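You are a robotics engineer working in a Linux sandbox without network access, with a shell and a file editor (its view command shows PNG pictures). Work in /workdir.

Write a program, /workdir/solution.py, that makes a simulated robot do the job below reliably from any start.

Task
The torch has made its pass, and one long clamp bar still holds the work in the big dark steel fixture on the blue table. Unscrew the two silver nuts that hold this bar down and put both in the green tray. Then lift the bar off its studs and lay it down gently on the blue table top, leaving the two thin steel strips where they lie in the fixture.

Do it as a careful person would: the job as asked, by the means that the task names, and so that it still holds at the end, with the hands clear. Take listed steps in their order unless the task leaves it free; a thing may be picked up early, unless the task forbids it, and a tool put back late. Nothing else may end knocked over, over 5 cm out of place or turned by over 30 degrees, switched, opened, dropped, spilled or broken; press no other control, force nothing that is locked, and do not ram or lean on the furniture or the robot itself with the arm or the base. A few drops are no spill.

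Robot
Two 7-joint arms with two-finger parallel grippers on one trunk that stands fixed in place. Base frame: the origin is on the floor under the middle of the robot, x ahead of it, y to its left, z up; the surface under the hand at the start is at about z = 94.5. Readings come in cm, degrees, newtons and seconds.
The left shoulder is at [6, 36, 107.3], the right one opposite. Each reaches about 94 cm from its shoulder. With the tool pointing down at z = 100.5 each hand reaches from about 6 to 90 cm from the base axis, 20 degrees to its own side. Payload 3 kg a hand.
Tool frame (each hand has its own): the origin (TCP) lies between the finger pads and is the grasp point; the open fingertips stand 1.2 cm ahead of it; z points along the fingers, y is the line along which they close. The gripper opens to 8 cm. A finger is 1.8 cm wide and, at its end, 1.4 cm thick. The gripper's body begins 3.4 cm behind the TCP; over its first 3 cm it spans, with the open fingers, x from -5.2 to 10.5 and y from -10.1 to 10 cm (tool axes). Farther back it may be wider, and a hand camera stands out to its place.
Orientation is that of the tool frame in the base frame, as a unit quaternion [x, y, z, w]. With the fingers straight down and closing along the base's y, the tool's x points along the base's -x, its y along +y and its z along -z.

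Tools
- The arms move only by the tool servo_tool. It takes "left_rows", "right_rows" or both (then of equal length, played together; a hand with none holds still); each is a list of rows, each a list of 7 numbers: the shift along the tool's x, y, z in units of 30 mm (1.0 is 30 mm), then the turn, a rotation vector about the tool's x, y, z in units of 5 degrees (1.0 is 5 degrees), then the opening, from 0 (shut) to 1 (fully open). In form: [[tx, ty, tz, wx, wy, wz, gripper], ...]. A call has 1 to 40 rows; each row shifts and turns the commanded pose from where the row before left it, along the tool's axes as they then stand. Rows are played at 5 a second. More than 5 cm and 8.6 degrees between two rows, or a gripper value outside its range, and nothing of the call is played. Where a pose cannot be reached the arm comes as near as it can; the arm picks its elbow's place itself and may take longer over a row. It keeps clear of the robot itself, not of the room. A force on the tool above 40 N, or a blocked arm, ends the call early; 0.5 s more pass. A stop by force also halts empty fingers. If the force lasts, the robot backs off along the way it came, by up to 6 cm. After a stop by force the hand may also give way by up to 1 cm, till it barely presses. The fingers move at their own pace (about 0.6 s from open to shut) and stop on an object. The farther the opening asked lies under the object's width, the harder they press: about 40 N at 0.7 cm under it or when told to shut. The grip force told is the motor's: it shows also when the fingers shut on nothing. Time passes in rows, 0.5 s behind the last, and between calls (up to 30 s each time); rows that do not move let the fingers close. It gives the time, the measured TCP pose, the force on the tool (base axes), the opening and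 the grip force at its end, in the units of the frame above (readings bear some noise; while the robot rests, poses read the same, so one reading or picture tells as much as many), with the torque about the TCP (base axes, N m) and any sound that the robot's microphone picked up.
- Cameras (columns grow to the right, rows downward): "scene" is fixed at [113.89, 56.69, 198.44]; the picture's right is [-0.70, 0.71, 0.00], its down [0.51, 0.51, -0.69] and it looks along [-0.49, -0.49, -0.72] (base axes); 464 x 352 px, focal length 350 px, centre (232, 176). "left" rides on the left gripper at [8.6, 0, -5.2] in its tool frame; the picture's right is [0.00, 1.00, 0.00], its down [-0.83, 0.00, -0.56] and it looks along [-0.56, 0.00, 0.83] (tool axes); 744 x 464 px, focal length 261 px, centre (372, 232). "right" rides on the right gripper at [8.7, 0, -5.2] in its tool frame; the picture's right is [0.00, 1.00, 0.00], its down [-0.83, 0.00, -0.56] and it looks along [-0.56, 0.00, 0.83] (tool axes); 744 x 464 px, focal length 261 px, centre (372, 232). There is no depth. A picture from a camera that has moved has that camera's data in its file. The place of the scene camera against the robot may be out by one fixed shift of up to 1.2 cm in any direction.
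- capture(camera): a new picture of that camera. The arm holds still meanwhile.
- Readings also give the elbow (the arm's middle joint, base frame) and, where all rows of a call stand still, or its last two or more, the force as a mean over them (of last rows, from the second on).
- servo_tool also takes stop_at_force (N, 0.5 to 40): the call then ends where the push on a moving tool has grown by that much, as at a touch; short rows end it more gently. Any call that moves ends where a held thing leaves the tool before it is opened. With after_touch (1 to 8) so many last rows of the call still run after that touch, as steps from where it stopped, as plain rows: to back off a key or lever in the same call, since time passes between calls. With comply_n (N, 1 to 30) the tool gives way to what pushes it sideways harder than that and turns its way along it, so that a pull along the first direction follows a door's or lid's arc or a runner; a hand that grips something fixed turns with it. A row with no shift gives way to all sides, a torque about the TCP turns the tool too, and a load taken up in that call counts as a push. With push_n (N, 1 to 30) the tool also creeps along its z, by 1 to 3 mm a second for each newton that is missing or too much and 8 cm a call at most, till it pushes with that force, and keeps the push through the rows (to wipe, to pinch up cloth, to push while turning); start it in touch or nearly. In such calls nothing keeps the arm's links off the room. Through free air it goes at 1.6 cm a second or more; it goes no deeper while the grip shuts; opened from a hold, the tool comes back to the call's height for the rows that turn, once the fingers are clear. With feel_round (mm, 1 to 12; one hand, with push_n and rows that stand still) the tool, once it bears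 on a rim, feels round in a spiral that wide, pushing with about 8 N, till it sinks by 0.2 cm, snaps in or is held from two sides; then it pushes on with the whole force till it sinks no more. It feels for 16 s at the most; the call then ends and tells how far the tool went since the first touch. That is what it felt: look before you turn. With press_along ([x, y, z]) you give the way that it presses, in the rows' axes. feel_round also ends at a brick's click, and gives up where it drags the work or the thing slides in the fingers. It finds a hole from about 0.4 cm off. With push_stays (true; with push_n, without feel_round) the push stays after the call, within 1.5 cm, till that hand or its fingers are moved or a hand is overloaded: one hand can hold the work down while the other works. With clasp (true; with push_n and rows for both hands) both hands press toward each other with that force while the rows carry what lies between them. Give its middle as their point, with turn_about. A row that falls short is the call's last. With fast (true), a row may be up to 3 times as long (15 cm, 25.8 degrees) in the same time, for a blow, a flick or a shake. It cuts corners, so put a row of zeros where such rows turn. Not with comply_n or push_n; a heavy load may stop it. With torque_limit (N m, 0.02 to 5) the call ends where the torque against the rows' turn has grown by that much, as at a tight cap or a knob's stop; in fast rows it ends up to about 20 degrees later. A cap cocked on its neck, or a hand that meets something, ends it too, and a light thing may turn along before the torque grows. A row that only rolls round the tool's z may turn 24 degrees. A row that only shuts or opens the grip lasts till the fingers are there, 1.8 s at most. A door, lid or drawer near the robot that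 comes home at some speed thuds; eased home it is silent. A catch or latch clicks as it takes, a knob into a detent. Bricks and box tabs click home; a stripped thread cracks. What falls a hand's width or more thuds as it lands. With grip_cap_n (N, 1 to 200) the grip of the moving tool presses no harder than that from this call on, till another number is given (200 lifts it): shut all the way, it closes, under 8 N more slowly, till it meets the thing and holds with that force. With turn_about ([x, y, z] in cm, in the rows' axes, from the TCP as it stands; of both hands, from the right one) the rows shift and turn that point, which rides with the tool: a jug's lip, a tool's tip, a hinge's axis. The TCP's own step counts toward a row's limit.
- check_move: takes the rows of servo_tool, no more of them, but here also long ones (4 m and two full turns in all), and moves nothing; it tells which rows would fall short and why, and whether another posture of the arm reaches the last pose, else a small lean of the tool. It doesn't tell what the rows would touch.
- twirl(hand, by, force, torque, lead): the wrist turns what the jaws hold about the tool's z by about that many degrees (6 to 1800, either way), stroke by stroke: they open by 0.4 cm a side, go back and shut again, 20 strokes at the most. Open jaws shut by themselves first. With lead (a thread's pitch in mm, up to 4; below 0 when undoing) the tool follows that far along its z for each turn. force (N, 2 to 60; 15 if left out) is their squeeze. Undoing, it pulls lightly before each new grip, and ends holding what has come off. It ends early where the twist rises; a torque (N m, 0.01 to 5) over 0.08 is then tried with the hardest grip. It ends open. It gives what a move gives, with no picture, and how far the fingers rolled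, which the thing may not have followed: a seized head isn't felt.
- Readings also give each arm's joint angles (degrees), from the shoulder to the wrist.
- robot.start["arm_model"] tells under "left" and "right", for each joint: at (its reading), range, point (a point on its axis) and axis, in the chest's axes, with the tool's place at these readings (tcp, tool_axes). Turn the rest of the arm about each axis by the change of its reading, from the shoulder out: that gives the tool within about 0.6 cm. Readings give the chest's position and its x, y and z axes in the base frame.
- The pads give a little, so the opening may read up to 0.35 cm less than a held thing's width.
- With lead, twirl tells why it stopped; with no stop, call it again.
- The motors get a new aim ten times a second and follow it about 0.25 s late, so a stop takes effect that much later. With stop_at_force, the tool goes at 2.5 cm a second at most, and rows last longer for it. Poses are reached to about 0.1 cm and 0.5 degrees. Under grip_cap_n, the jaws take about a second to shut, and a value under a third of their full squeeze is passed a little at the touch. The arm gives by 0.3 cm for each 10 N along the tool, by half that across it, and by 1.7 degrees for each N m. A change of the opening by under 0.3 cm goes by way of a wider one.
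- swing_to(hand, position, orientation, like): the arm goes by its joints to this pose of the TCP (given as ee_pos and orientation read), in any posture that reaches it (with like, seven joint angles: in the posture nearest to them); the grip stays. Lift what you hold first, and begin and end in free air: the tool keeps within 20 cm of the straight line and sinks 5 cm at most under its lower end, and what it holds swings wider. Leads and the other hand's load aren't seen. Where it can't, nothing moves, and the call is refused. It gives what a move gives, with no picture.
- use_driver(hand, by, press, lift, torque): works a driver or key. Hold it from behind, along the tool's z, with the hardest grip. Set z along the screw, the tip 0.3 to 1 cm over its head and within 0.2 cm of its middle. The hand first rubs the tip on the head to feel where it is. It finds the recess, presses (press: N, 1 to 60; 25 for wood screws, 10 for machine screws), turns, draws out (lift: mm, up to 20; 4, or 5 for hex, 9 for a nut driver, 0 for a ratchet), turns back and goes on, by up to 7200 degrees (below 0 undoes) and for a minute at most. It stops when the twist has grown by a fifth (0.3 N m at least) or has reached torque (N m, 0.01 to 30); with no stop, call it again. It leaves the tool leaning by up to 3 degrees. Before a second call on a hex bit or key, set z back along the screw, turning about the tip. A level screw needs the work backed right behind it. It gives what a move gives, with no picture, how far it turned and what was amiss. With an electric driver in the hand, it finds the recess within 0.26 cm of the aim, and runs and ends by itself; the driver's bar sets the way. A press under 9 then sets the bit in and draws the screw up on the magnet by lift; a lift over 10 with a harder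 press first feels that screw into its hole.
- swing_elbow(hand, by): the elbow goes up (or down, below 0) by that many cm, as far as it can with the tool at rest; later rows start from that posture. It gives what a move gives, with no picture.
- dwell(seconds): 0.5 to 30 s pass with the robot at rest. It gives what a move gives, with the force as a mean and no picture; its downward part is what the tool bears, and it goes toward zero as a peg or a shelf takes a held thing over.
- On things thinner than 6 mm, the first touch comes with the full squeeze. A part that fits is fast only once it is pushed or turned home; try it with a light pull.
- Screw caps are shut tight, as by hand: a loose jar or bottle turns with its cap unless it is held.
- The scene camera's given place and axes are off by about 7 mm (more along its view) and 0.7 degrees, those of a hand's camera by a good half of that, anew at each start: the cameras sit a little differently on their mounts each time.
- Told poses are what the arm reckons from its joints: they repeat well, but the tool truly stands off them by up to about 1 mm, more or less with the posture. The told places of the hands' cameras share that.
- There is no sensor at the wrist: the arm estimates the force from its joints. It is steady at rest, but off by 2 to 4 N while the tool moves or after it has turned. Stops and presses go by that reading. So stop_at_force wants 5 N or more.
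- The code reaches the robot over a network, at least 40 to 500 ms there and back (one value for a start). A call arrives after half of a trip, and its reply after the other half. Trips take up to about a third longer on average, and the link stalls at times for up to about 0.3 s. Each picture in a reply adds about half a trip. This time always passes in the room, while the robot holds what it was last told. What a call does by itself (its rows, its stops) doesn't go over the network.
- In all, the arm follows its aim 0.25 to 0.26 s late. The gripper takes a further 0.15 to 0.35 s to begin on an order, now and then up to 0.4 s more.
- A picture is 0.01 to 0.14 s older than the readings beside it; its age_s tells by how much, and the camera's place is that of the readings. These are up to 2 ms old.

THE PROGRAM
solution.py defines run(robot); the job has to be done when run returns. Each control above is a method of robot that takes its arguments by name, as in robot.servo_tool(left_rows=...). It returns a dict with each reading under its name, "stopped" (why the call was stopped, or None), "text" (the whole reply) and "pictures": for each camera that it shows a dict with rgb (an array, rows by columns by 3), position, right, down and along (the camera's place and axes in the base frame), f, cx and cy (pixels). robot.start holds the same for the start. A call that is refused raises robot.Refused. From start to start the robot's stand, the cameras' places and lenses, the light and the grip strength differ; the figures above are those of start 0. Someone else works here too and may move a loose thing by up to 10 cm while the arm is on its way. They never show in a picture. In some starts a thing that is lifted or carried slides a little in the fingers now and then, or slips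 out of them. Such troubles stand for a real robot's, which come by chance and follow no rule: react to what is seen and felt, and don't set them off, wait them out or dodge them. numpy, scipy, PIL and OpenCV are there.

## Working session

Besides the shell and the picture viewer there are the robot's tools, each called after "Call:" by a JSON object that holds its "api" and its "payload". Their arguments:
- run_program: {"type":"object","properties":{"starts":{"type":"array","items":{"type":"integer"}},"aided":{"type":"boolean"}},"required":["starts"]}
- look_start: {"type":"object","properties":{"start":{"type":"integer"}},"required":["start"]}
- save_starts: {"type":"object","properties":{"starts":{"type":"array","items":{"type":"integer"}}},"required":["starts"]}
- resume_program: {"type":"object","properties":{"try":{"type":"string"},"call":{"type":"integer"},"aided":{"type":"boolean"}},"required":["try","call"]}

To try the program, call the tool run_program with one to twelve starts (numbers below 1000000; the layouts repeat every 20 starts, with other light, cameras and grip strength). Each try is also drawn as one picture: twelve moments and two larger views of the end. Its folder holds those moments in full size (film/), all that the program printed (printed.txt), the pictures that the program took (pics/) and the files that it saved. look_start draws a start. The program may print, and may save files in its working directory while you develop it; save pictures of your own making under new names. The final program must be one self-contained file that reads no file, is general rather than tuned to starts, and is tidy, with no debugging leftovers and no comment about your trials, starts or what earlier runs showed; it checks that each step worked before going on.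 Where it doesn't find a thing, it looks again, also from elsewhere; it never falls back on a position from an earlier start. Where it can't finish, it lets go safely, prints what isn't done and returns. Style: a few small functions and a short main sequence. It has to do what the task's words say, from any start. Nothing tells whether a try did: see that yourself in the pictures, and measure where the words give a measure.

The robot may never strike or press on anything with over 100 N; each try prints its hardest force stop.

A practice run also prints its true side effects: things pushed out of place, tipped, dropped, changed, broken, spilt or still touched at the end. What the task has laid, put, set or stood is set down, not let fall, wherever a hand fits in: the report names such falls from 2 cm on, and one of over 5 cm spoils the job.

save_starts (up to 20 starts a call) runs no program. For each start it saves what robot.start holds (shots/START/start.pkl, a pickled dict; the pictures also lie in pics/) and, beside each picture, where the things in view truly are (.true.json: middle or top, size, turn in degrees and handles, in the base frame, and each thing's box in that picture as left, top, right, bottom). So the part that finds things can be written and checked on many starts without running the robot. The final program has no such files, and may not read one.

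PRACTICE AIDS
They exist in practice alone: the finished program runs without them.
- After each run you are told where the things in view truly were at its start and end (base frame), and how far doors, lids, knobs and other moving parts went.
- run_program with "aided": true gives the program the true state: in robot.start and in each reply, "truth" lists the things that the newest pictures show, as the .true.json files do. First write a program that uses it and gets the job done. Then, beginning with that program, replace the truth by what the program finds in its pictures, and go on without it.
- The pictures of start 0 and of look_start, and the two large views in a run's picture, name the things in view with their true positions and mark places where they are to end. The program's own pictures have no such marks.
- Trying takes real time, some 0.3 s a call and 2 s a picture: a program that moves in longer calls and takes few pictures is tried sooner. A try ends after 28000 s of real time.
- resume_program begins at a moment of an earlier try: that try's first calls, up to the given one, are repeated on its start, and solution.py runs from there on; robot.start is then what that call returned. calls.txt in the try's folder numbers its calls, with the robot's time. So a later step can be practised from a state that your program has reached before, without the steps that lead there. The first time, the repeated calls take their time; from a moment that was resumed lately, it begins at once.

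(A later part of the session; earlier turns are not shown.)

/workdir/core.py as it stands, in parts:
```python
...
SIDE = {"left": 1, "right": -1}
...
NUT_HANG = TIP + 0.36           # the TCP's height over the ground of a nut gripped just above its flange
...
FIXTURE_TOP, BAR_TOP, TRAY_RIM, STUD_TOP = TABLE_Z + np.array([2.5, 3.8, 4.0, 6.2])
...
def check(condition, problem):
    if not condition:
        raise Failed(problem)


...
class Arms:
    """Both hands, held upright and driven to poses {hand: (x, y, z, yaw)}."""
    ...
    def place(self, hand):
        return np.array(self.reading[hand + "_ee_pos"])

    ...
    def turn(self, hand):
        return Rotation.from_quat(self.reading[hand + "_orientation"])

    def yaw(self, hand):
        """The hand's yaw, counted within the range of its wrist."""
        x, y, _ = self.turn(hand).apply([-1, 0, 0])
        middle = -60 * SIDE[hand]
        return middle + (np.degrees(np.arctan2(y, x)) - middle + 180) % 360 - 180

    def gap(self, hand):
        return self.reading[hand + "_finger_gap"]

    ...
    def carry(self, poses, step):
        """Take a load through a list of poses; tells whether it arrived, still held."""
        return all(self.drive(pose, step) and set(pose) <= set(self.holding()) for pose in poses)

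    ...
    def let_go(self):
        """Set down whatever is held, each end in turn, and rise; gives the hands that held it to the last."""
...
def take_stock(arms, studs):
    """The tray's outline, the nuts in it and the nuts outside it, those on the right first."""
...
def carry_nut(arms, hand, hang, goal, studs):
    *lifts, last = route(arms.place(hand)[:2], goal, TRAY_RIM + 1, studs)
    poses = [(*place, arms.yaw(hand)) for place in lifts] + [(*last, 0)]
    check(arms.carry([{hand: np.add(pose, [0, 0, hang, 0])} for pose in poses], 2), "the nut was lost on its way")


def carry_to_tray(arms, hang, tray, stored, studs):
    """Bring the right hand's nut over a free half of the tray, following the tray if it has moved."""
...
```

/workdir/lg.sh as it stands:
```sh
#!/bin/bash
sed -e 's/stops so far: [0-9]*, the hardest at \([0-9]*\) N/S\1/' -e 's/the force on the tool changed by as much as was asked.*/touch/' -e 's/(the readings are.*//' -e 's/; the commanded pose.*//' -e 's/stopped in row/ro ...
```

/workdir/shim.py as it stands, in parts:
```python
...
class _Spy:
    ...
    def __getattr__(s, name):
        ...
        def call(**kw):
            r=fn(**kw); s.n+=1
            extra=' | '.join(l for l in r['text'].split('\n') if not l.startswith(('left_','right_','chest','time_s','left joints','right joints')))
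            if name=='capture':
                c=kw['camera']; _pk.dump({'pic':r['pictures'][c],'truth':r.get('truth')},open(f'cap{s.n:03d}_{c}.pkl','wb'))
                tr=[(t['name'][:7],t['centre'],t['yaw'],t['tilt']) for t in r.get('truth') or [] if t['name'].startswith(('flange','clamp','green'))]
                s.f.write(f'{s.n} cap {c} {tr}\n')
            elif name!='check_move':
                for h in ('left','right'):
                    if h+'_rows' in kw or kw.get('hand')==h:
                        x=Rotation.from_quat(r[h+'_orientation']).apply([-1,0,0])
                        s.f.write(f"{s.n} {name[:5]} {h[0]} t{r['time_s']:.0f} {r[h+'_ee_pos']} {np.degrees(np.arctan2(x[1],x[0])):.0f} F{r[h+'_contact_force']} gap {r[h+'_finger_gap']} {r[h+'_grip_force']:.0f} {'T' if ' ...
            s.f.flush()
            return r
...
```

```bash
cd /workdir; ./lg.sh 028_start34 | sed -n '38,85p'; echo ======; ./lg.sh 028_start38 | sed -n '44,80p'; echo =====;  ./lg.sh 028_start42 | sed -n '44,90p'
```

```text
28 r t34 [57.64, -12.99, 110.52] -60 F[-0.3, -2.0, -0.1] gap 5.51 0  
29 r t35 [57.55, -12.91, 101.9] -60 F[-1.7, -1.9, 1.1] gap 5.51 0  
30 r t38 [57.62, -12.95, 99.53] -60 F[-0.5, -0.6, 0.3] gap 5.51 0 T row 12 (right hand): touch
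31 r t40 [57.64, -12.96, 99.53] -60 F[1.4, 0.6, 0.1] gap 5.51 0 T row 3 (right hand): touch
32 r t40 [57.61, -12.96, 99.83] -60 F[0.4, 0.3, -1.0] gap 5.51 0  
33 r t42 [57.59, -12.97, 99.83] -60 F[-0.1, 0.8, -0.5] gap 2.35 23  
34 r t49 [57.6, -12.98, 99.83] 60 F[2.8, 3.7, -2.7] gap 2.35 22  
35 twirl r t114 [57.6, -12.97, 100.37] -110 F[4.4, 3.5, -3.5] gap 3.77 0  fingers rolled: -910.0 | strokes: 6
36 twirl r t189 [57.6, -12.97, 100.88] -110 F[5.8, 3.9, -3.4] gap 3.77 0  fingers rolled: -900.0 | strokes: 6
37 twirl r t251 [57.59, -13.01, 101.4] -109 F[5.2, 3.3, -3.3] gap 3.74 0  fingers rolled: -720.0 | strokes: 5
38 twirl r t314 [57.58, -12.98, 101.81] -109 F[3.1, 3.1, -3.6] gap 3.74 0  fingers rolled: -720.0 | strokes: 5
39 twirl r t376 [57.57, -13.04, 102.3] -108 F[3.4, 4.2, -3.7] gap 3.74 0  fingers rolled: -720.0 | strokes: 5
40 twirl r t436 [57.55, -13.03, 103.15] -108 F[4.2, 4.5, -4.6] gap 2.35 23  fingers rolled: -720.0 | strokes: 5 | stopped: it has come off its thread and is still held
41 r t437 [57.53, -12.97, 103.62] -108 F[3.8, 4.5, -5.7] gap 2.35 23  
42 r t438 [51.76, -13.07, 103.54] -108 F[4.0, 3.9, -4.1] gap 2.35 23  
43 r t439 [51.6, -12.96, 101.62] -108 F[4.3, 5.1, -1.5] gap 2.35 23  
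44 r t441 [49.81, -20.6, 101.64] -79 F[2.5, 3.1, -4.5] gap 2.35 23  right hand out of reach, approached as far as the arm can: row 5 (row 5: joint 2, 7 at its end (1 is a
45 r t444 [49.74, -20.44, 98.92] -79 F[0.8, -0.7, 2.0] gap 2.35 23 T row 14 (right hand): touch
46 r t445 [49.74, -20.43, 98.92] -79 F[0.9, -0.6, 1.9] gap 2.35 23  
47 r t447 [49.73, -20.43, 98.9] -79 F[0.2, 1.5, -0.7] gap 2.35 23 T row 3 (right hand): touch
48 r t448 [49.74, -20.43, 98.9] -79 F[0.0, 1.6, -1.0] gap 2.35 24  
49 r t449 [49.74, -20.43, 98.9] -79 F[0.2, 1.1, -0.6] gap 4.35 0  
50 r t451 [49.75, -20.51, 110.51] -79 F[-1.0, 0.5, -2.4] gap 4.35 0  
51 l t452 [31.88, 31.83, 124.48] 0 F[0.9, 1.4, -0.2] gap 7.99 0  
51 r t452 [49.78, -20.55, 124.55] -79 F[-0.9, 0.7, -3.7] gap 4.35 0  
52 l t454 [31.95, 29.93, 124.48] 0 F[-0.1, 0.8, -1.0] gap 7.99 0  right hand out of reach, approached as far as the arm can: row 3 (row 3: joint 2, 7 at its end (1 is at 
52 r t454 [45.87, -21.26, 124.54] -63 F[-0.9, 0.6, -1.8] gap 4.35 0  right hand out of reach, approached as far as the arm can: row 3 (row 3: joint 2, 7 at its end (1 is 
53 cap left []
54 cap right []
55 l t455 [31.91, 31.99, 124.5] -0 F[-0.1, -0.7, -0.2] gap 7.99 0  
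56 r t456 [45.81, -21.35, 124.56] -63 F[-1.3, 0.6, -0.5] gap 5.54 0  right hand out of reach, approached as far as the arm can: row 1 (row 1: joint 2, 7 at its end (1 is 
57 l t457 [31.95, 31.98, 124.52] -0 F[0.5, -1.0, -0.3] gap 7.99 0  
57 r t457 [45.73, -21.3, 124.47] -62 F[-1.0, -0.4, -1.6] gap 5.54 0  
58 l t458 [31.97, 31.05, 124.49] -0 F[0.2, -0.2, -1.0] gap 7.99 0  right hand out of reach, approached as far as the arm can: row 1 (row 1: joint 2, 7 at its end (1 is at
58 r t458 [45.52, -21.32, 124.57] -62 F[-0.7, 2.1, -1.8] gap 5.54 0  right hand out of reach, approached as far as the arm can: row 1 (row 1: joint 2, 7 at its end (1 is 
59 cap left []
60 cap right []
61 l t460 [32.03, 32.04, 124.5] 0 F[0.7, -0.9, 0.4] gap 7.99 0  
62 r t460 [45.47, -21.42, 124.58] -62 F[0.1, 2.1, -0.7] gap 5.54 0  right hand out of reach, approached as far as the arm can: row 1 (row 1: joint 2, 7 at its end (1 is a
63 l t461 [32.03, 32.05, 124.51] 0 F[1.4, -0.1, -0.8] gap 7.99 0  
63 r t461 [45.38, -21.37, 124.46] -62 F[-0.9, 2.0, 0.0] gap 5.54 0  
64 l t462 [32.02, 31.13, 124.49] 0 F[0.1, 0.9, 0.0] gap 7.99 0  right hand out of reach, approached as far as the arm can: row 1 (row 1: joint 2, 7 at its end (1 is at th
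64 r t462 [45.24, -21.41, 124.47] -61 F[0.6, 1.8, -1.2] gap 5.54 0  right hand out of reach, approached as far as the arm can: row 1 (row 1: joint 2, 7 at its end (1 is a
65 cap left []
66 cap right []
67 l t464 [32.02, 32.01, 124.49] 0 F[0.2, -0.8, -0.6] gap 7.99 0  
68 r t464 [45.2, -21.52, 124.46] -61 F[-0.4, 1.7, -1.2] gap 5.54 0  right hand out of reach, approached as far as the arm can: row 1 (row 1: joint 2, 7 at its end (1 is a
69 l t465 [32.04, 31.99, 124.49] 0 F[-0.7, -0.1, -0.5] gap 7.99 0  
======
34 r t49 [57.62, -12.93, 99.86] 60 F[-7.6, 6.1, -0.8] gap 2.35 25  
35 twirl r t116 [57.57, -13.05, 100.36] -110 F[-11.8, 3.5, 1.6] gap 3.65 0  fingers rolled: -910.0 | strokes: 6
36 twirl r t178 [57.59, -12.95, 100.79] -110 F[-11.9, 3.8, 1.5] gap 3.74 0  fingers rolled: -720.0 | strokes: 5
37 twirl r t240 [57.59, -12.95, 101.21] -109 F[-13.5, 5.1, 0.5] gap 3.74 0  fingers rolled: -720.0 | strokes: 5
38 twirl r t302 [57.57, -13.0, 101.59] -109 F[-11.3, 3.9, 0.6] gap 3.74 0  fingers rolled: -720.0 | strokes: 5
39 twirl r t365 [57.58, -12.98, 102.02] -108 F[-12.4, 3.3, 1.2] gap 3.74 0  fingers rolled: -720.0 | strokes: 5
40 twirl r t411 [57.59, -12.98, 102.77] -108 F[-12.0, 3.8, 1.6] gap 2.35 25  fingers rolled: -540.0 | strokes: 4 | stopped: it has come off its thread and is still held
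41 r t412 [57.55, -13.0, 103.17] -108 F[-12.3, 2.6, -0.7] gap 2.35 25  
42 r t413 [51.67, -12.94, 103.12] -108 F[-10.9, 4.2, 1.2] gap 2.35 25  
43 r t414 [51.58, -13.04, 101.31] -108 F[-11.2, 4.8, 0.9] gap 2.35 25  
44 r t415 [49.91, -20.7, 101.33] -80 F[-9.2, 3.4, 1.5] gap 2.35 25  right hand out of reach, approached as far as the arm can: row 5 (row 5: joint 2, 7 at its end (1 is a
45 r t418 [49.81, -20.56, 99.09] -80 F[-2.6, 2.0, -0.9] gap 2.35 25 T the right forearm leant on something, up to 42 N | hardest press of base, trunk or arm so far: 38 N 
46 r t420 [49.8, -20.55, 99.09] -80 F[-2.6, 1.4, -0.9] gap 2.35 25  the right forearm leant on something, up to 4 N | hardest press of base, trunk or arm so far: 38 N | s
47 r t421 [49.82, -20.6, 98.66] -80 F[-0.2, -1.0, 0.3] gap 2.35 24 T the right forearm leant on something, up to 41 N | hardest press of base, trunk or arm so far: 38 N |
48 r t422 [49.82, -20.57, 98.65] -80 F[-0.2, -1.0, -0.1] gap 2.35 25  the right forearm leant on something, up to 7 N | hardest press of base, trunk or arm so far: 38 N |
49 r t423 [49.87, -20.54, 98.61] -80 F[0.6, -0.2, 0.3] gap 2.35 25 T the right forearm leant on something, up to 16 N | hardest press of base, trunk or arm so far: 38 N |
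50 r t424 [49.87, -20.54, 98.61] -80 F[1.0, 0.3, 0.5] gap 2.35 25  hardest press of base, trunk or arm so far: 38 N | stops so far: 2
51 r t426 [49.87, -20.55, 98.61] -80 F[1.0, 0.0, 0.4] gap 4.36 0  hardest press of base, trunk or arm so far: 38 N | stops so far: 2
52 r t428 [49.8, -20.55, 110.51] -80 F[2.5, -0.5, -0.1] gap 4.36 0  hardest press of base, trunk or arm so far: 38 N | stops so far: 2
53 l t429 [32.18, 32.06, 124.57] 0 F[0.2, 1.0, -1.1] gap 8.01 0  hardest press of base, trunk or arm so far: 38 N | stops so far: 2
53 r t429 [49.8, -20.55, 124.48] -80 F[2.4, 0.3, -1.4] gap 4.36 0  hardest press of base, trunk or arm so far: 38 N | stops so far: 2
54 l t430 [32.15, 30.04, 124.47] 0 F[1.0, 0.9, -1.7] gap 8.01 0  right hand out of reach, approached as far as the arm can: row 3 (row 3: joint 2, 7 at its end (1 is at t
54 r t430 [45.92, -21.24, 124.58] -63 F[2.5, -0.7, -0.8] gap 4.36 0  right hand out of reach, approached as far as the arm can: row 3 (row 3: joint 2, 7 at its end (1 is 
55 cap left []
56 cap right []
57 l t432 [32.16, 30.02, 124.55] 0 F[0.8, 0.5, -1.8] gap 8.01 0  hardest press of base, trunk or arm so far: 38 N | stops so far: 2
57 r t432 [45.88, -21.29, 124.46] -63 F[2.6, -0.6, -0.2] gap 4.36 0  hardest press of base, trunk or arm so far: 38 N | stops so far: 2
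58 l t433 [34.45, 28.7, 124.55] 0 F[-0.2, 1.7, -1.3] gap 8.01 0  right hand out of reach, approached as far as the arm can: row 1 (row 1: joint 2, 7 at its end (1 is at t
58 r t433 [45.85, -21.26, 124.48] -63 F[2.8, -0.6, -0.5] gap 4.36 0  right hand out of reach, approached as far as the arm can: row 1 (row 1: joint 2, 7 at its end (1 is 
59 cap left []
60 cap right []
61 l t435 [32.02, 31.93, 124.51] 0 F[0.7, 1.2, -1.2] gap 8.01 0  hardest press of base, trunk or arm so far: 38 N | stops so far: 2
62 r t436 [45.78, -21.16, 124.5] -62 F[3.9, -0.5, 1.3] gap 5.54 0  right hand out of reach, approached as far as the arm can: row 1 (row 1: joint 2, 7 at its end (1 is at
63 l t437 [32.03, 31.92, 124.52] 0 F[-0.6, 1.6, -0.5] gap 8.01 0  hardest press of base, trunk or arm so far: 38 N | stops so far: 2
63 r t437 [45.76, -21.16, 124.5] -62 F[4.1, -1.2, 0.9] gap 5.54 0  hardest press of base, trunk or arm so far: 38 N | stops so far: 2
64 l t438 [32.05, 31.16, 124.5] 0 F[-1.5, 2.0, 0.0] gap 8.01 0  right hand out of reach, approached as far as the arm can: row 1 (row 1: joint 2, 7 at its end (1 is at th
64 r t438 [45.58, -21.13, 124.49] -62 F[4.3, -0.9, 0.2] gap 5.54 0  right hand out of reach, approached as far as the arm can: row 1 (row 1: joint 2, 7 at its end (1 is a
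=====
34 r t48 [57.67, -12.95, 99.9] 60 F[3.0, 1.4, -0.7] gap 2.35 27  
35 twirl r t114 [57.62, -12.97, 100.46] -110 F[0.9, 1.1, 0.3] gap 3.74 0  fingers rolled: -910.0 | strokes: 6
36 twirl r t189 [57.6, -13.02, 101.06] -109 F[2.1, 0.6, 1.2] gap 3.74 0  fingers rolled: -900.0 | strokes: 6
37 twirl r t251 [57.62, -12.99, 101.4] -108 F[1.4, 1.3, 0.9] gap 3.74 0  fingers rolled: -720.0 | strokes: 5
38 twirl r t314 [57.62, -12.97, 101.78] -107 F[-1.1, 2.0, 0.7] gap 3.74 0  fingers rolled: -720.0 | strokes: 5
39 twirl r t389 [57.58, -13.01, 102.3] -123 F[0.0, 1.6, 0.4] gap 3.75 0  fingers rolled: -890.0 | strokes: 6
40 twirl r t406 [57.57, -12.99, 102.82] -143 F[-0.4, 0.8, -0.6] gap 2.34 27  fingers rolled: -160.0 | strokes: 2 | stopped: it has come off its thread and is still held
41 r t407 [57.61, -12.91, 103.26] -143 F[-0.3, 1.0, -1.3] gap 2.34 27  
42 r t408 [51.65, -13.09, 103.21] -143 F[1.3, 1.8, 0.5] gap 2.34 27  
43 r t409 [51.66, -12.88, 101.43] -143 F[0.6, -0.2, 0.1] gap 2.34 27  
44 r t416 [45.07, -41.99, 101.49] 0 F[-1.0, -1.2, -0.3] gap 2.34 27  
45 cap right []
46 r t421 [45.11, -42.05, 96.92] 0 F[2.7, 0.2, 1.2] gap 2.34 27 T row 21 (right hand): touch
47 r t422 [45.11, -42.05, 96.92] 0 F[2.1, -0.1, 0.8] gap 2.34 27  
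48 r t423 [45.13, -42.04, 96.91] 0 F[-0.4, 1.1, -1.2] gap 2.34 27 T row 3 (right hand): touch
49 r t424 [45.01, -42.04, 96.94] 0 F[0.6, 0.5, -1.6] gap 2.34 27  
50 r t426 [45.01, -42.04, 96.94] 0 F[0.6, 0.9, -1.4] gap 4.34 0  
51 r t428 [45.05, -42.04, 110.47] 0 F[-0.2, 3.6, -0.7] gap 4.34 0  
52 l t429 [32.09, 32.13, 124.47] -0 F[-0.4, -2.5, 0.1] gap 7.99 0  
52 r t429 [45.09, -42.12, 124.57] 0 F[-0.8, -0.7, -1.8] gap 4.34 0  
53 l t431 [31.94, 23.94, 124.53] -0 F[0.1, -3.1, -0.8] gap 7.99 0  
53 r t431 [32.05, -23.92, 124.49] 0 F[-0.8, 1.3, 0.1] gap 4.34 0  
54 cap left []
55 cap right []
56 l t432 [31.93, 23.96, 124.54] -0 F[0.2, -3.3, -0.1] gap 7.99 0  
56 r t432 [32.06, -23.96, 124.51] 0 F[-0.7, 1.7, -0.1] gap 4.34 0  
57 l t435 [53.06, 18.17, 124.39] 0 F[-0.6, -0.9, -1.7] gap 7.99 0  
57 r t435 [53.05, -18.11, 124.53] 0 F[-0.8, 2.4, -2.0] gap 4.34 0  
58 cap left []
59 cap right []
60 r t438 [31.96, -31.92, 124.36] -0 F[-0.9, -0.8, -0.9] gap 4.34 0  
61 l t439 [60.89, 24.85, 110.51] 0 F[-1.0, -1.6, -0.9] gap 5.5 0  
62 cap left []
63 l t440 [64.04, 24.81, 110.53] 0 F[-0.9, -2.1, 0.0] gap 5.5 0  
64 cap left []
65 l t443 [57.73, 24.68, 110.45] -60 F[1.7, -3.9, 0.7] gap 5.5 0  
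66 l t444 [57.7, 24.61, 101.99] -60 F[-0.9, -4.4, 2.8] gap 5.5 0  
67 l t447 [57.71, 24.76, 99.57] -60 F[-0.2, 0.9, -1.2] gap 5.5 0 T row 11 (left hand): touch
68 l t448 [57.72, 24.74, 99.56] -60 F[0.8, -1.0, 1.4] gap 5.52 0 T row 3 (left hand): touch
69 l t449 [57.7, 24.65, 99.9] -60 F[1.6, 0.1, -0.9] gap 5.5 0  
70 l t450 [57.65, 24.63, 99.89] -60 F[-0.7, -1.5, -1.3] gap 2.34 27  
71 l t457 [57.67, 24.7, 99.91] 60 F[1.2, 7.6, -3.4] gap 2.35 27  
72 twirl l t532 [57.64, 24.68, 100.41] 80 F[-2.5, 6.6, -3.4] gap 3.77 0  fingers rolled: -920.0 | strokes: 6
73 twirl l t608 [57.63, 24.67, 100.94] 80 F[-0.2, 7.1, -4.1] gap 3.74 0  fingers rolled: -900.0 | strokes: 6
74 twirl l t683 [57.63, 24.67, 101.45] 80 F[-0.3, 4.1, -4.4] gap 3.74 0  fingers rolled: -900.0 | strokes: 6
75 twirl l t759 [57.64, 24.63, 101.89] 80 F[0.3, 5.1, -3.8] gap 3.65 0  fingers rolled: -900.0 | strokes: 6
76 twirl l t818 [57.66, 24.7, 102.81] 80 F[0.7, 5.7, -3.4] gap 2.34 27  fingers rolled: -720.0 | strokes: 5 | stopped: it has come off its thread and is still held
```

View /workdir/runs/028_start34/film.png

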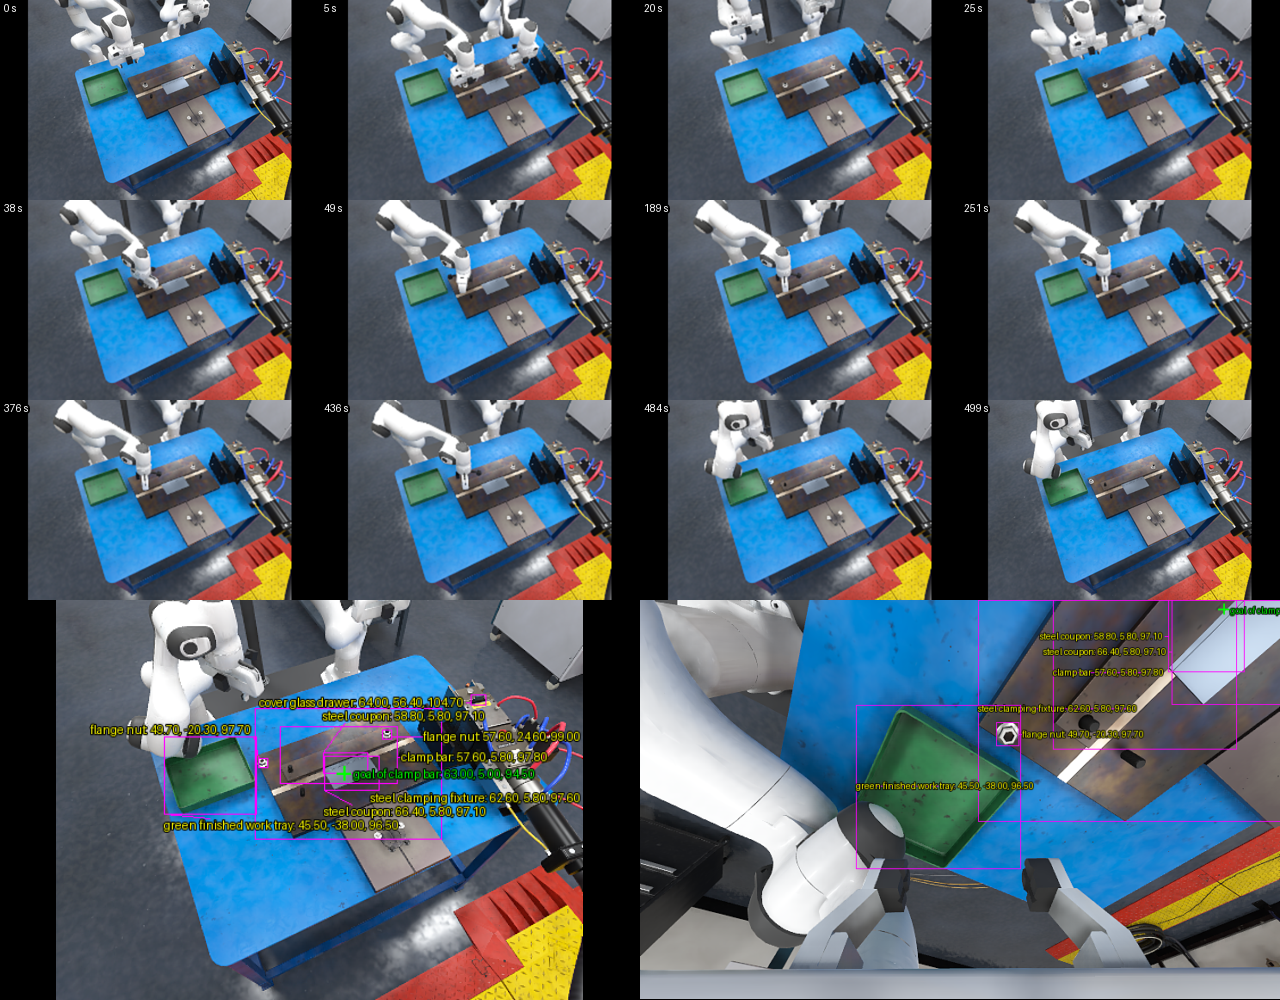

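```bash
cd /workdir && python - <<'E'
import pickle,glob,numpy as np
for f in sorted(glob.glob('shots/*/start.pkl'))[:6]:
    s=pickle.load(open(f,'rb'))
    print(f,[ (s[h+'_ee_pos'],s[h+'_joint angles']) for h in ('left','right')])
print(s.keys())
import pprint; pprint.pprint(s['arm_model'],width=200,compact=True)
E
grep -h "out of reach" runs/028_start34/log.txt | head -2; grep -h "leant" runs/028_start38/log.txt | head -2
```

```text
shots/0/start.pkl [([50.89, 24.73, 122.27], [6.6, -17.7, 6.3, 115.2, 1.9, 82.4, 12.4]), ([62.51, -23.95, 118.32], [6.9, 2.6, 5.3, 98.9, -0.2, 78.4, 12.2])]
shots/1/start.pkl [([59.97, 21.29, 123.83], [7.6, 0.1, 7.7, 93.8, 0.0, 86.1, 15.2]), ([62.21, -24.76, 124.13], [6.9, 2.8, 4.6, 90.0, -0.2, 87.2, 11.5])]
shots/10/start.pkl [([46.6, 22.13, 122.55], [9.6, -23.7, 7.4, 120.2, 3.0, 83.3, 16.1]), ([54.74, -25.66, 128.7], [5.9, -9.5, 5.4, 97.5, 0.8, 92.0, 11.2])]
shots/11/start.pkl [([60.98, 30.99, 122.97], [5.7, -1.5, -0.5, 97.0, -0.1, 84.6, 5.2]), ([64.04, -19.27, 119.18], [11.5, 7.7, 4.9, 91.0, -0.7, 81.4, 16.6])]
shots/12/start.pkl [([62.63, 22.76, 124.89], [8.1, 4.7, 5.3, 86.5, -0.4, 88.8, 13.5]), ([53.45, -27.49, 119.92], [5.3, -14.4, 4.3, 115.5, 1.1, 78.8, 9.2])]
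shots/13/start.pkl [([52.42, 27.76, 126.07], [6.4, -15.3, 3.1, 107.4, 0.8, 87.9, 9.3]), ([64.31, -20.17, 123.12], [10.8, 8.6, 4.9, 84.0, -0.7, 87.4, 15.7])]
dict_keys(['stopped', 'text', 'time_s', 'left_ee_pos', 'left_orientation', 'left_contact_force', 'left_torque', 'left_finger_gap', 'left_grip_force', 'left_joint angles', 'left_elbow', 'right_ee_pos', 'right_orientation', 'right_contact_force', 'right_torque', 'right_finger_gap', 'right_grip_force', 'right_joint angles', 'right_elbow', 'chest position', 'chest axes', 'pictures', 'arm_model'])
{'left': {'at': [6.36, -15.27, 3.13, 107.38, 0.83, 87.86, 9.35],
          'axis': [[0.0, 0.0, -1.0], [0.1107, 0.9939, 0.0], [0.2617, -0.0292, -0.9647], [0.1629, 0.9865, 0.0144], [-0.986, 0.1623, 0.0372], [0.1624, 0.9867, -0.0001], [-0.0001, 0.0001, 1.0]],
          'point': [[6.0, 36.0, 0.0], [6.0, 36.0, 0.0], [-2.27, 36.92, 30.48], [5.58, 35.59, 32.65], [43.73, 29.2, 39.47], [43.73, 29.2, 39.47], [52.41, 27.77, 28.77]],
          'range': [[-164.0, 164.0], [-99.0, 99.0], [-164.0, 164.0], [6.0, 174.0], [-164.0, 164.0], [-33.0, 179.0], [-209.0, 119.0]],
          'slides': [False, False, False, False, False, False, False],
          'tcp': [52.41, 27.77, 18.77],
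          'tool_axes': [[-1.0, 0.0, -0.0001], [0.0, 1.0, -0.0001], [0.0001, -0.0001, -1.0]]},
 'right': {'at': [10.77, 8.63, 4.9, 83.98, -0.74, 87.41, 15.68],
           'axis': [[0.0, 0.0, 1.0], [-0.1869, 0.9824, 0.0], [0.1474, 0.0281, 0.9887], [-0.2692, 0.963, 0.0128], [0.9619, 0.2695, -0.045], [-0.2698, 0.9629, 0.0], [0.0002, 0.0, -1.0]],
           'point': [[6.0, -36.0, 0.0], [6.0, -36.0, 0.0], [10.66, -35.11, 31.24], [18.51, -32.9, 30.01], [55.84, -22.55, 36.52], [55.84, -22.55, 36.52], [64.31, -20.18, 25.82]],
           'range': [[-164.0, 164.0], [-99.0, 99.0], [-164.0, 164.0], [6.0, 174.0], [-164.0, 164.0], [-33.0, 179.0], [-209.0, 119.0]],
           'slides': [False, False, False, False, False, False, False],
           'tcp': [64.31, -20.18, 15.82],
           'tool_axes': [[-1.0, 0.0004, -0.0002], [0.0004, 1.0, 0.0], [0.0002, 0.0, -1.0]]}}
44 servo r t441 [49.81, -20.6, 101.64] -79 F[2.5, 3.1, -4.5] gap 2.35 23  right hand out of reach, approached as far as the arm can: row 5 (row 5: joint 2, 7 at its end (1 is at the shoulder); short by 1.4 cm and 5.0 degrees)
52 servo l t454 [31.95, 29.93, 124.48] 0 F[-0.1, 0.8, -1.0] gap 7.99 0  right hand out of reach, approached as far as the arm can: row 3 (row 3: joint 2, 7 at its end (1 is at the shoulder); short by 0.6 cm and 3.0 degrees)
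45 servo r t418 [49.81, -20.56, 99.09] -80 F[-2.6, 2.0, -0.9] gap 2.35 25 T the right forearm leant on something, up to 42 N | hardest press of base, trunk or arm so far: 38 N | stops so far: 1 | stopped in row 11 (right hand): the arm was blocked (forearm on something outside); the commanded pose is now the measured one
46 servo r t420 [49.8, -20.55, 99.09] -80 F[-2.6, 1.4, -0.9] gap 2.35 25  the right forearm leant on something, up to 4 N | hardest press of base, trunk or arm so far: 38 N | stops so far: 1
```

```bash
cd /workdir && python - <<'E'
s=open('core.py').read()
old=s[s.index('    def yaw(self, hand):'):s.index('    def gap(self')]
new='''    def yaw(self, hand):
        """The hand's yaw, with as many whole turns as its last joint has made."""
        x, y, _ = self.turn(hand).apply([-1, 0, 0])
        wrist = SIDE[hand] * self.reading[hand + "_joint angles"][-1]
        return wrist + (np.degrees(np.arctan2(y, x)) - wrist + 180) % 360 - 180

'''
s=s.replace(old,new)
old='''    check(arms.carry([{hand: np.add(pose, [0, 0, hang, 0])} for pose in poses], 2), "the nut was lost on its way")
'''
new='''    arrived = arms.carry([{hand: np.add(pose, [0, 0, hang, 0])} for pose in poses], 2)
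    check(arrived, "the nut slipped or was held up on its way")
'''
assert old in s
s=s.replace(old,new)
open('core.py','w').write(s)
t=open('shim.py').read()
t=t.replace("""F{r[h+'_contact_force']} gap""","""j7 {r[h+'_joint angles'][-1]:.0f} e{r[h+'_elbow'][2]:.0f} F{r[h+'_contact_force']} gap""")
open('shim.py','w').write(t)
E
cat > t_yaw.py <<'E'


def run(robot):
    arms = Arms(robot)
    studs = {"left": np.array([57.6, 24.6]), "right": np.array([57.6, -13.0])}
    arms.opening['right'] = 0
    tray = np.array([[[37.5, -48]], [[53.5, -48]], [[53.5, -28]], [[37.5, -28]]], 'f4')
    carry_to_tray(arms, max(arms.place('right')[2] - STUD_TOP - 0.3, NUT_HANG), tray, [], studs)
    arms.let_go()
    print(take_stock(arms, studs)[1:])
E
cat core.py t_yaw.py shim.py > solution.py
```

```text
(no output)
```

Call:
{"api": "resume_program", "payload": {"try": "runs/028_start34", "call": 40}}

```text
start 34: the program ran to its end; ended at 468 s after 19 calls; force stops 0; side effects: none; picture: runs/029_start34/film.png
truly, at the start (base frame, cm): steel clamping fixture middle [62.6, 5.8, 97.6], turned -90.0 degrees; clamp bar middle [57.6, 5.8, 97.8], turned -90.0 degrees; blue table top [63.0, 5.0, 94.5], turned -90.0 degrees; steel coupon middle [58.8, 5.8, 97.1], turned -90.0 degrees; steel coupon middle [66.4, 5.8, 97.1], turned -90.0 degrees; flange nut middle [57.6, -13.0, 99.0], turned -90.0 degrees; flange nut middle [57.6, 24.6, 99.0], turned -90.0 degrees; green finished work tray middle [45.5, -38.0, 96.5], turned -90.0 degrees; cover glass drawer middle [64.0, 56.4, 104.7], slid to -0.0 (shut 0.0, open 8.2)
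truly, at the end (base frame, cm): steel clamping fixture middle [62.6, 5.8, 97.6], turned -90.0 degrees; clamp bar middle [57.6, 5.8, 97.8], turned -90.0 degrees; blue table top [63.0, 5.0, 94.5], turned -90.0 degrees; steel coupon middle [58.8, 5.8, 97.1], turned -90.0 degrees; steel coupon middle [66.4, 5.8, 97.1], turned -90.0 degrees; flange nut middle [57.6, 24.6, 99.0], turned -90.0 degrees; green finished work tray middle [45.5, -38.0, 96.5], turned -90.0 degrees; flange nut middle [45.4, -42.0, 95.6], turned 149.0 degrees; cover glass drawer middle [64.0, 56.4, 104.7], slid to -0.0 (shut 0.0, open 8.2)
truly, parts that move: cover glass drawer slides from 0 (shut) to 82 (open) mm: -0 at the start, -0 to -0 on the way, -0 at the end; red weld button slides from 0 (shut) to 5 (open) mm: -0 at the start, -0 to -0 on the way, -0 at the end
([array([ 44.38, -40.39])], [array([58.15, 24.42])])
```

```bash
cd /workdir; ./lg.sh 029_start34; ./lg.sh 028_start42 | sed -n '92,135p'
```

```text
1 r t437 [57.55, -13.05, 103.6] -108 j7 -205 e134 F[3.2, 3.6, -5.7] gap 2.35 23  
2 r t438 [51.63, -13.01, 103.47] -108 j7 -197 e134 F[4.3, 3.6, -4.4] gap 2.35 23  
3 r t439 [51.61, -12.97, 101.76] -108 j7 -197 e134 F[3.1, 4.8, -2.6] gap 2.35 23  
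4 r t447 [45.47, -42.0, 101.73] 0 j7 13 e137 F[0.4, 3.3, -1.7] gap 2.35 23  
5 cap right []
6 r t452 [45.48, -42.01, 96.77] 0 j7 12 e138 F[0.3, -2.4, 0.8] gap 2.35 23 T row 23 (right hand): touch
7 r t454 [45.49, -42.01, 96.77] 0 j7 12 e138 F[-0.1, -1.9, 0.6] gap 2.35 23  
8 r t455 [45.5, -42.0, 96.77] 0 j7 13 e138 F[0.6, -0.2, 0.2] gap 2.35 23 T row 3 (right hand): touch
9 r t456 [45.5, -42.01, 96.77] 0 j7 12 e138 F[0.5, -0.6, 0.8] gap 2.35 23  
10 r t458 [45.5, -42.01, 96.77] -0 j7 13 e138 F[0.1, 0.6, -0.8] gap 4.35 0  
11 r t459 [45.4, -41.97, 110.51] -0 j7 16 e135 F[0.0, 0.8, -1.5] gap 4.35 0  
12 l t461 [31.89, 31.81, 124.48] 0 j7 -15 e131 F[1.5, 0.1, 0.0] gap 7.99 0  
12 r t461 [45.52, -41.89, 124.48] -0 j7 16 e136 F[1.1, 0.0, -1.8] gap 4.35 0  
13 l t463 [32.02, 24.0, 124.51] -0 j7 -6 e130 F[0.0, -0.1, -0.2] gap 7.99 0  
13 r t463 [31.95, -24.06, 124.55] 0 j7 49 e132 F[0.7, 0.1, -2.6] gap 4.35 0  
14 cap left []
15 cap right []
16 l t465 [32.02, 24.02, 124.51] -0 j7 -6 e130 F[-0.3, -0.4, -0.3] gap 7.99 0  
16 r t465 [31.97, -24.11, 124.44] 0 j7 49 e132 F[0.9, 0.3, -1.5] gap 4.35 0  
17 l t467 [52.97, 18.0, 124.53] -0 j7 7 e138 F[0.7, 0.1, -0.3] gap 7.99 0  
17 r t467 [52.99, -17.99, 124.54] 0 j7 31 e139 F[-1.4, -0.3, -1.7] gap 4.35 0  
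18 cap left []
19 cap right []
78 l t821 [51.63, 24.62, 103.22] 80 F[1.1, 5.1, -4.2] gap 2.34 27  
79 l t821 [51.65, 24.73, 101.38] 80 F[-1.0, 5.3, -2.9] gap 2.34 27  
80 l t824 [37.57, 5.87, 101.36] -0 F[0.0, 3.4, -2.4] gap 2.34 27  
81 l t830 [37.6, 5.84, 96.31] -0 F[0.5, 0.3, 3.2] gap 2.34 27 T row 24 (left hand): touch
82 l t831 [37.6, 5.83, 96.31] -0 F[0.6, 0.4, 2.9] gap 2.34 27  
83 l t832 [37.6, 5.82, 96.31] -0 F[-0.2, 0.5, 0.9] gap 2.34 27 T row 3 (left hand): touch
84 l t833 [37.6, 5.82, 96.31] -0 F[-0.1, 0.6, -0.2] gap 2.34 27  
85 l t835 [37.6, 5.82, 96.31] -0 F[0.1, 0.8, -0.3] gap 4.34 0  
86 l t836 [37.54, 5.88, 110.54] -0 F[-0.8, -1.3, -2.6] gap 4.34 0  
87 l t838 [37.59, 5.91, 124.45] -0 F[-2.2, -1.1, -2.6] gap 4.34 0  
87 r t838 [31.96, -31.89, 124.51] -0 F[-0.7, 0.1, -1.2] gap 4.34 0  
88 l t841 [32.13, 23.84, 124.58] -0 F[-1.2, -1.4, -2.2] gap 4.34 0  
88 r t841 [31.92, -23.97, 124.51] 0 F[-1.7, 0.3, -0.4] gap 4.34 0  
89 cap left []
90 cap right []
91 l t842 [31.99, 32.03, 124.51] 0 F[0.6, -0.9, -2.3] gap 4.34 0  
92 r t845 [39.82, 6.5, 110.54] 0 F[-2.3, -1.1, -0.4] gap 5.54 0  
93 cap right []
94 r t846 [43.18, 5.84, 110.6] 0 F[-1.6, -0.3, -0.1] gap 5.54 0  
95 cap right []
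96 r t848 [37.46, 5.97, 110.43] 45 F[-0.1, 1.7, -1.8] gap 5.54 0  
97 r t850 [37.41, 5.88, 102.42] 45 F[-1.7, 1.8, -0.1] gap 5.54 0  
98 r t857 [37.47, 5.93, 95.73] 45 F[0.0, -2.0, 0.9] gap 5.54 0 T row 30 (right hand): touch
99 r t858 [37.47, 5.92, 95.73] 45 F[-0.2, 1.6, -0.1] gap 5.54 0 T row 3 (right hand): touch
100 r t859 [37.38, 5.91, 96.07] 45 F[0.3, 1.8, -2.6] gap 5.54 0  
101 r t860 [37.38, 5.9, 96.06] 45 F[0.3, 1.6, -2.2] gap 2.35 27  
102 r t862 [37.37, 5.89, 101.14] 45 F[-1.3, -0.5, -1.5] gap 0.0 21  
103 r t862 [37.4, 5.85, 101.13] 45 F[-0.2, 0.4, -1.7] gap 0.0 21  row 1 (right hand): the held thing left the tool
104 l t865 [31.88, 32.15, 124.53] 0 F[0.6, -0.7, -1.3] gap 4.34 0  
104 r t865 [37.42, 5.86, 124.44] 45 F[-1.6, 0.8, -0.4] gap 0.0 21  
105 l t868 [32.04, 23.99, 124.51] 0 F[0.9, 0.4, -0.8] gap 4.34 0  
105 r t868 [31.98, -24.02, 124.51] 0 F[-0.7, 2.5, -1.3] gap 0.0 21  
106 cap left []
107 cap right []
108 l t870 [32.06, 32.01, 124.49] -0 F[-0.6, -2.4, -1.9] gap 4.34 0  
109 r t873 [40.08, 6.93, 110.49] -0 F[-1.1, 0.6, -2.5] gap 5.52 0  
110 cap right []
111 r t874 [43.31, 6.5, 110.5] 0 F[-1.2, -1.0, -1.4] gap 5.52 0  
112 cap right []
113 r t876 [37.51, 6.45, 110.52] 45 F[2.2, 0.7, -0.5] gap 5.52 0  
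114 r t877 [37.49, 6.39, 102.37] 45 F[-1.7, 1.5, 1.3] gap 5.52 0  
115 r t884 [37.45, 6.31, 95.72] 45 F[1.5, -0.7, -0.8] gap 5.52 0 T row 30 (right hand): touch
116 r t885 [37.46, 6.29, 95.72] 45 F[0.0, 0.3, -0.1] gap 5.52 0 T row 3 (right hand): touch
117 r t886 [37.48, 6.42, 96.07] 45 F[0.6, -0.5, -0.6] gap 5.52 0  
```

```bash
cd /workdir && grep -n -A5 "def yaw" core.py && cat core.py shim.py > solution.py && cp core.py core_v4.py && python -c "import solution" && ls runs | tail -5
```

```text
75:    def yaw(self, hand):
76-        """The hand's yaw, with as many whole turns as its last joint has made."""
77-        x, y, _ = self.turn(hand).apply([-1, 0, 0])
78-        wrist = SIDE[hand] * self.reading[hand + "_joint angles"][-1]
79-        return wrist + (np.degrees(np.arctan2(y, x)) - wrist + 180) % 360 - 180
80-
028_start40
028_start41
028_start42
028_start43
029_start34
```

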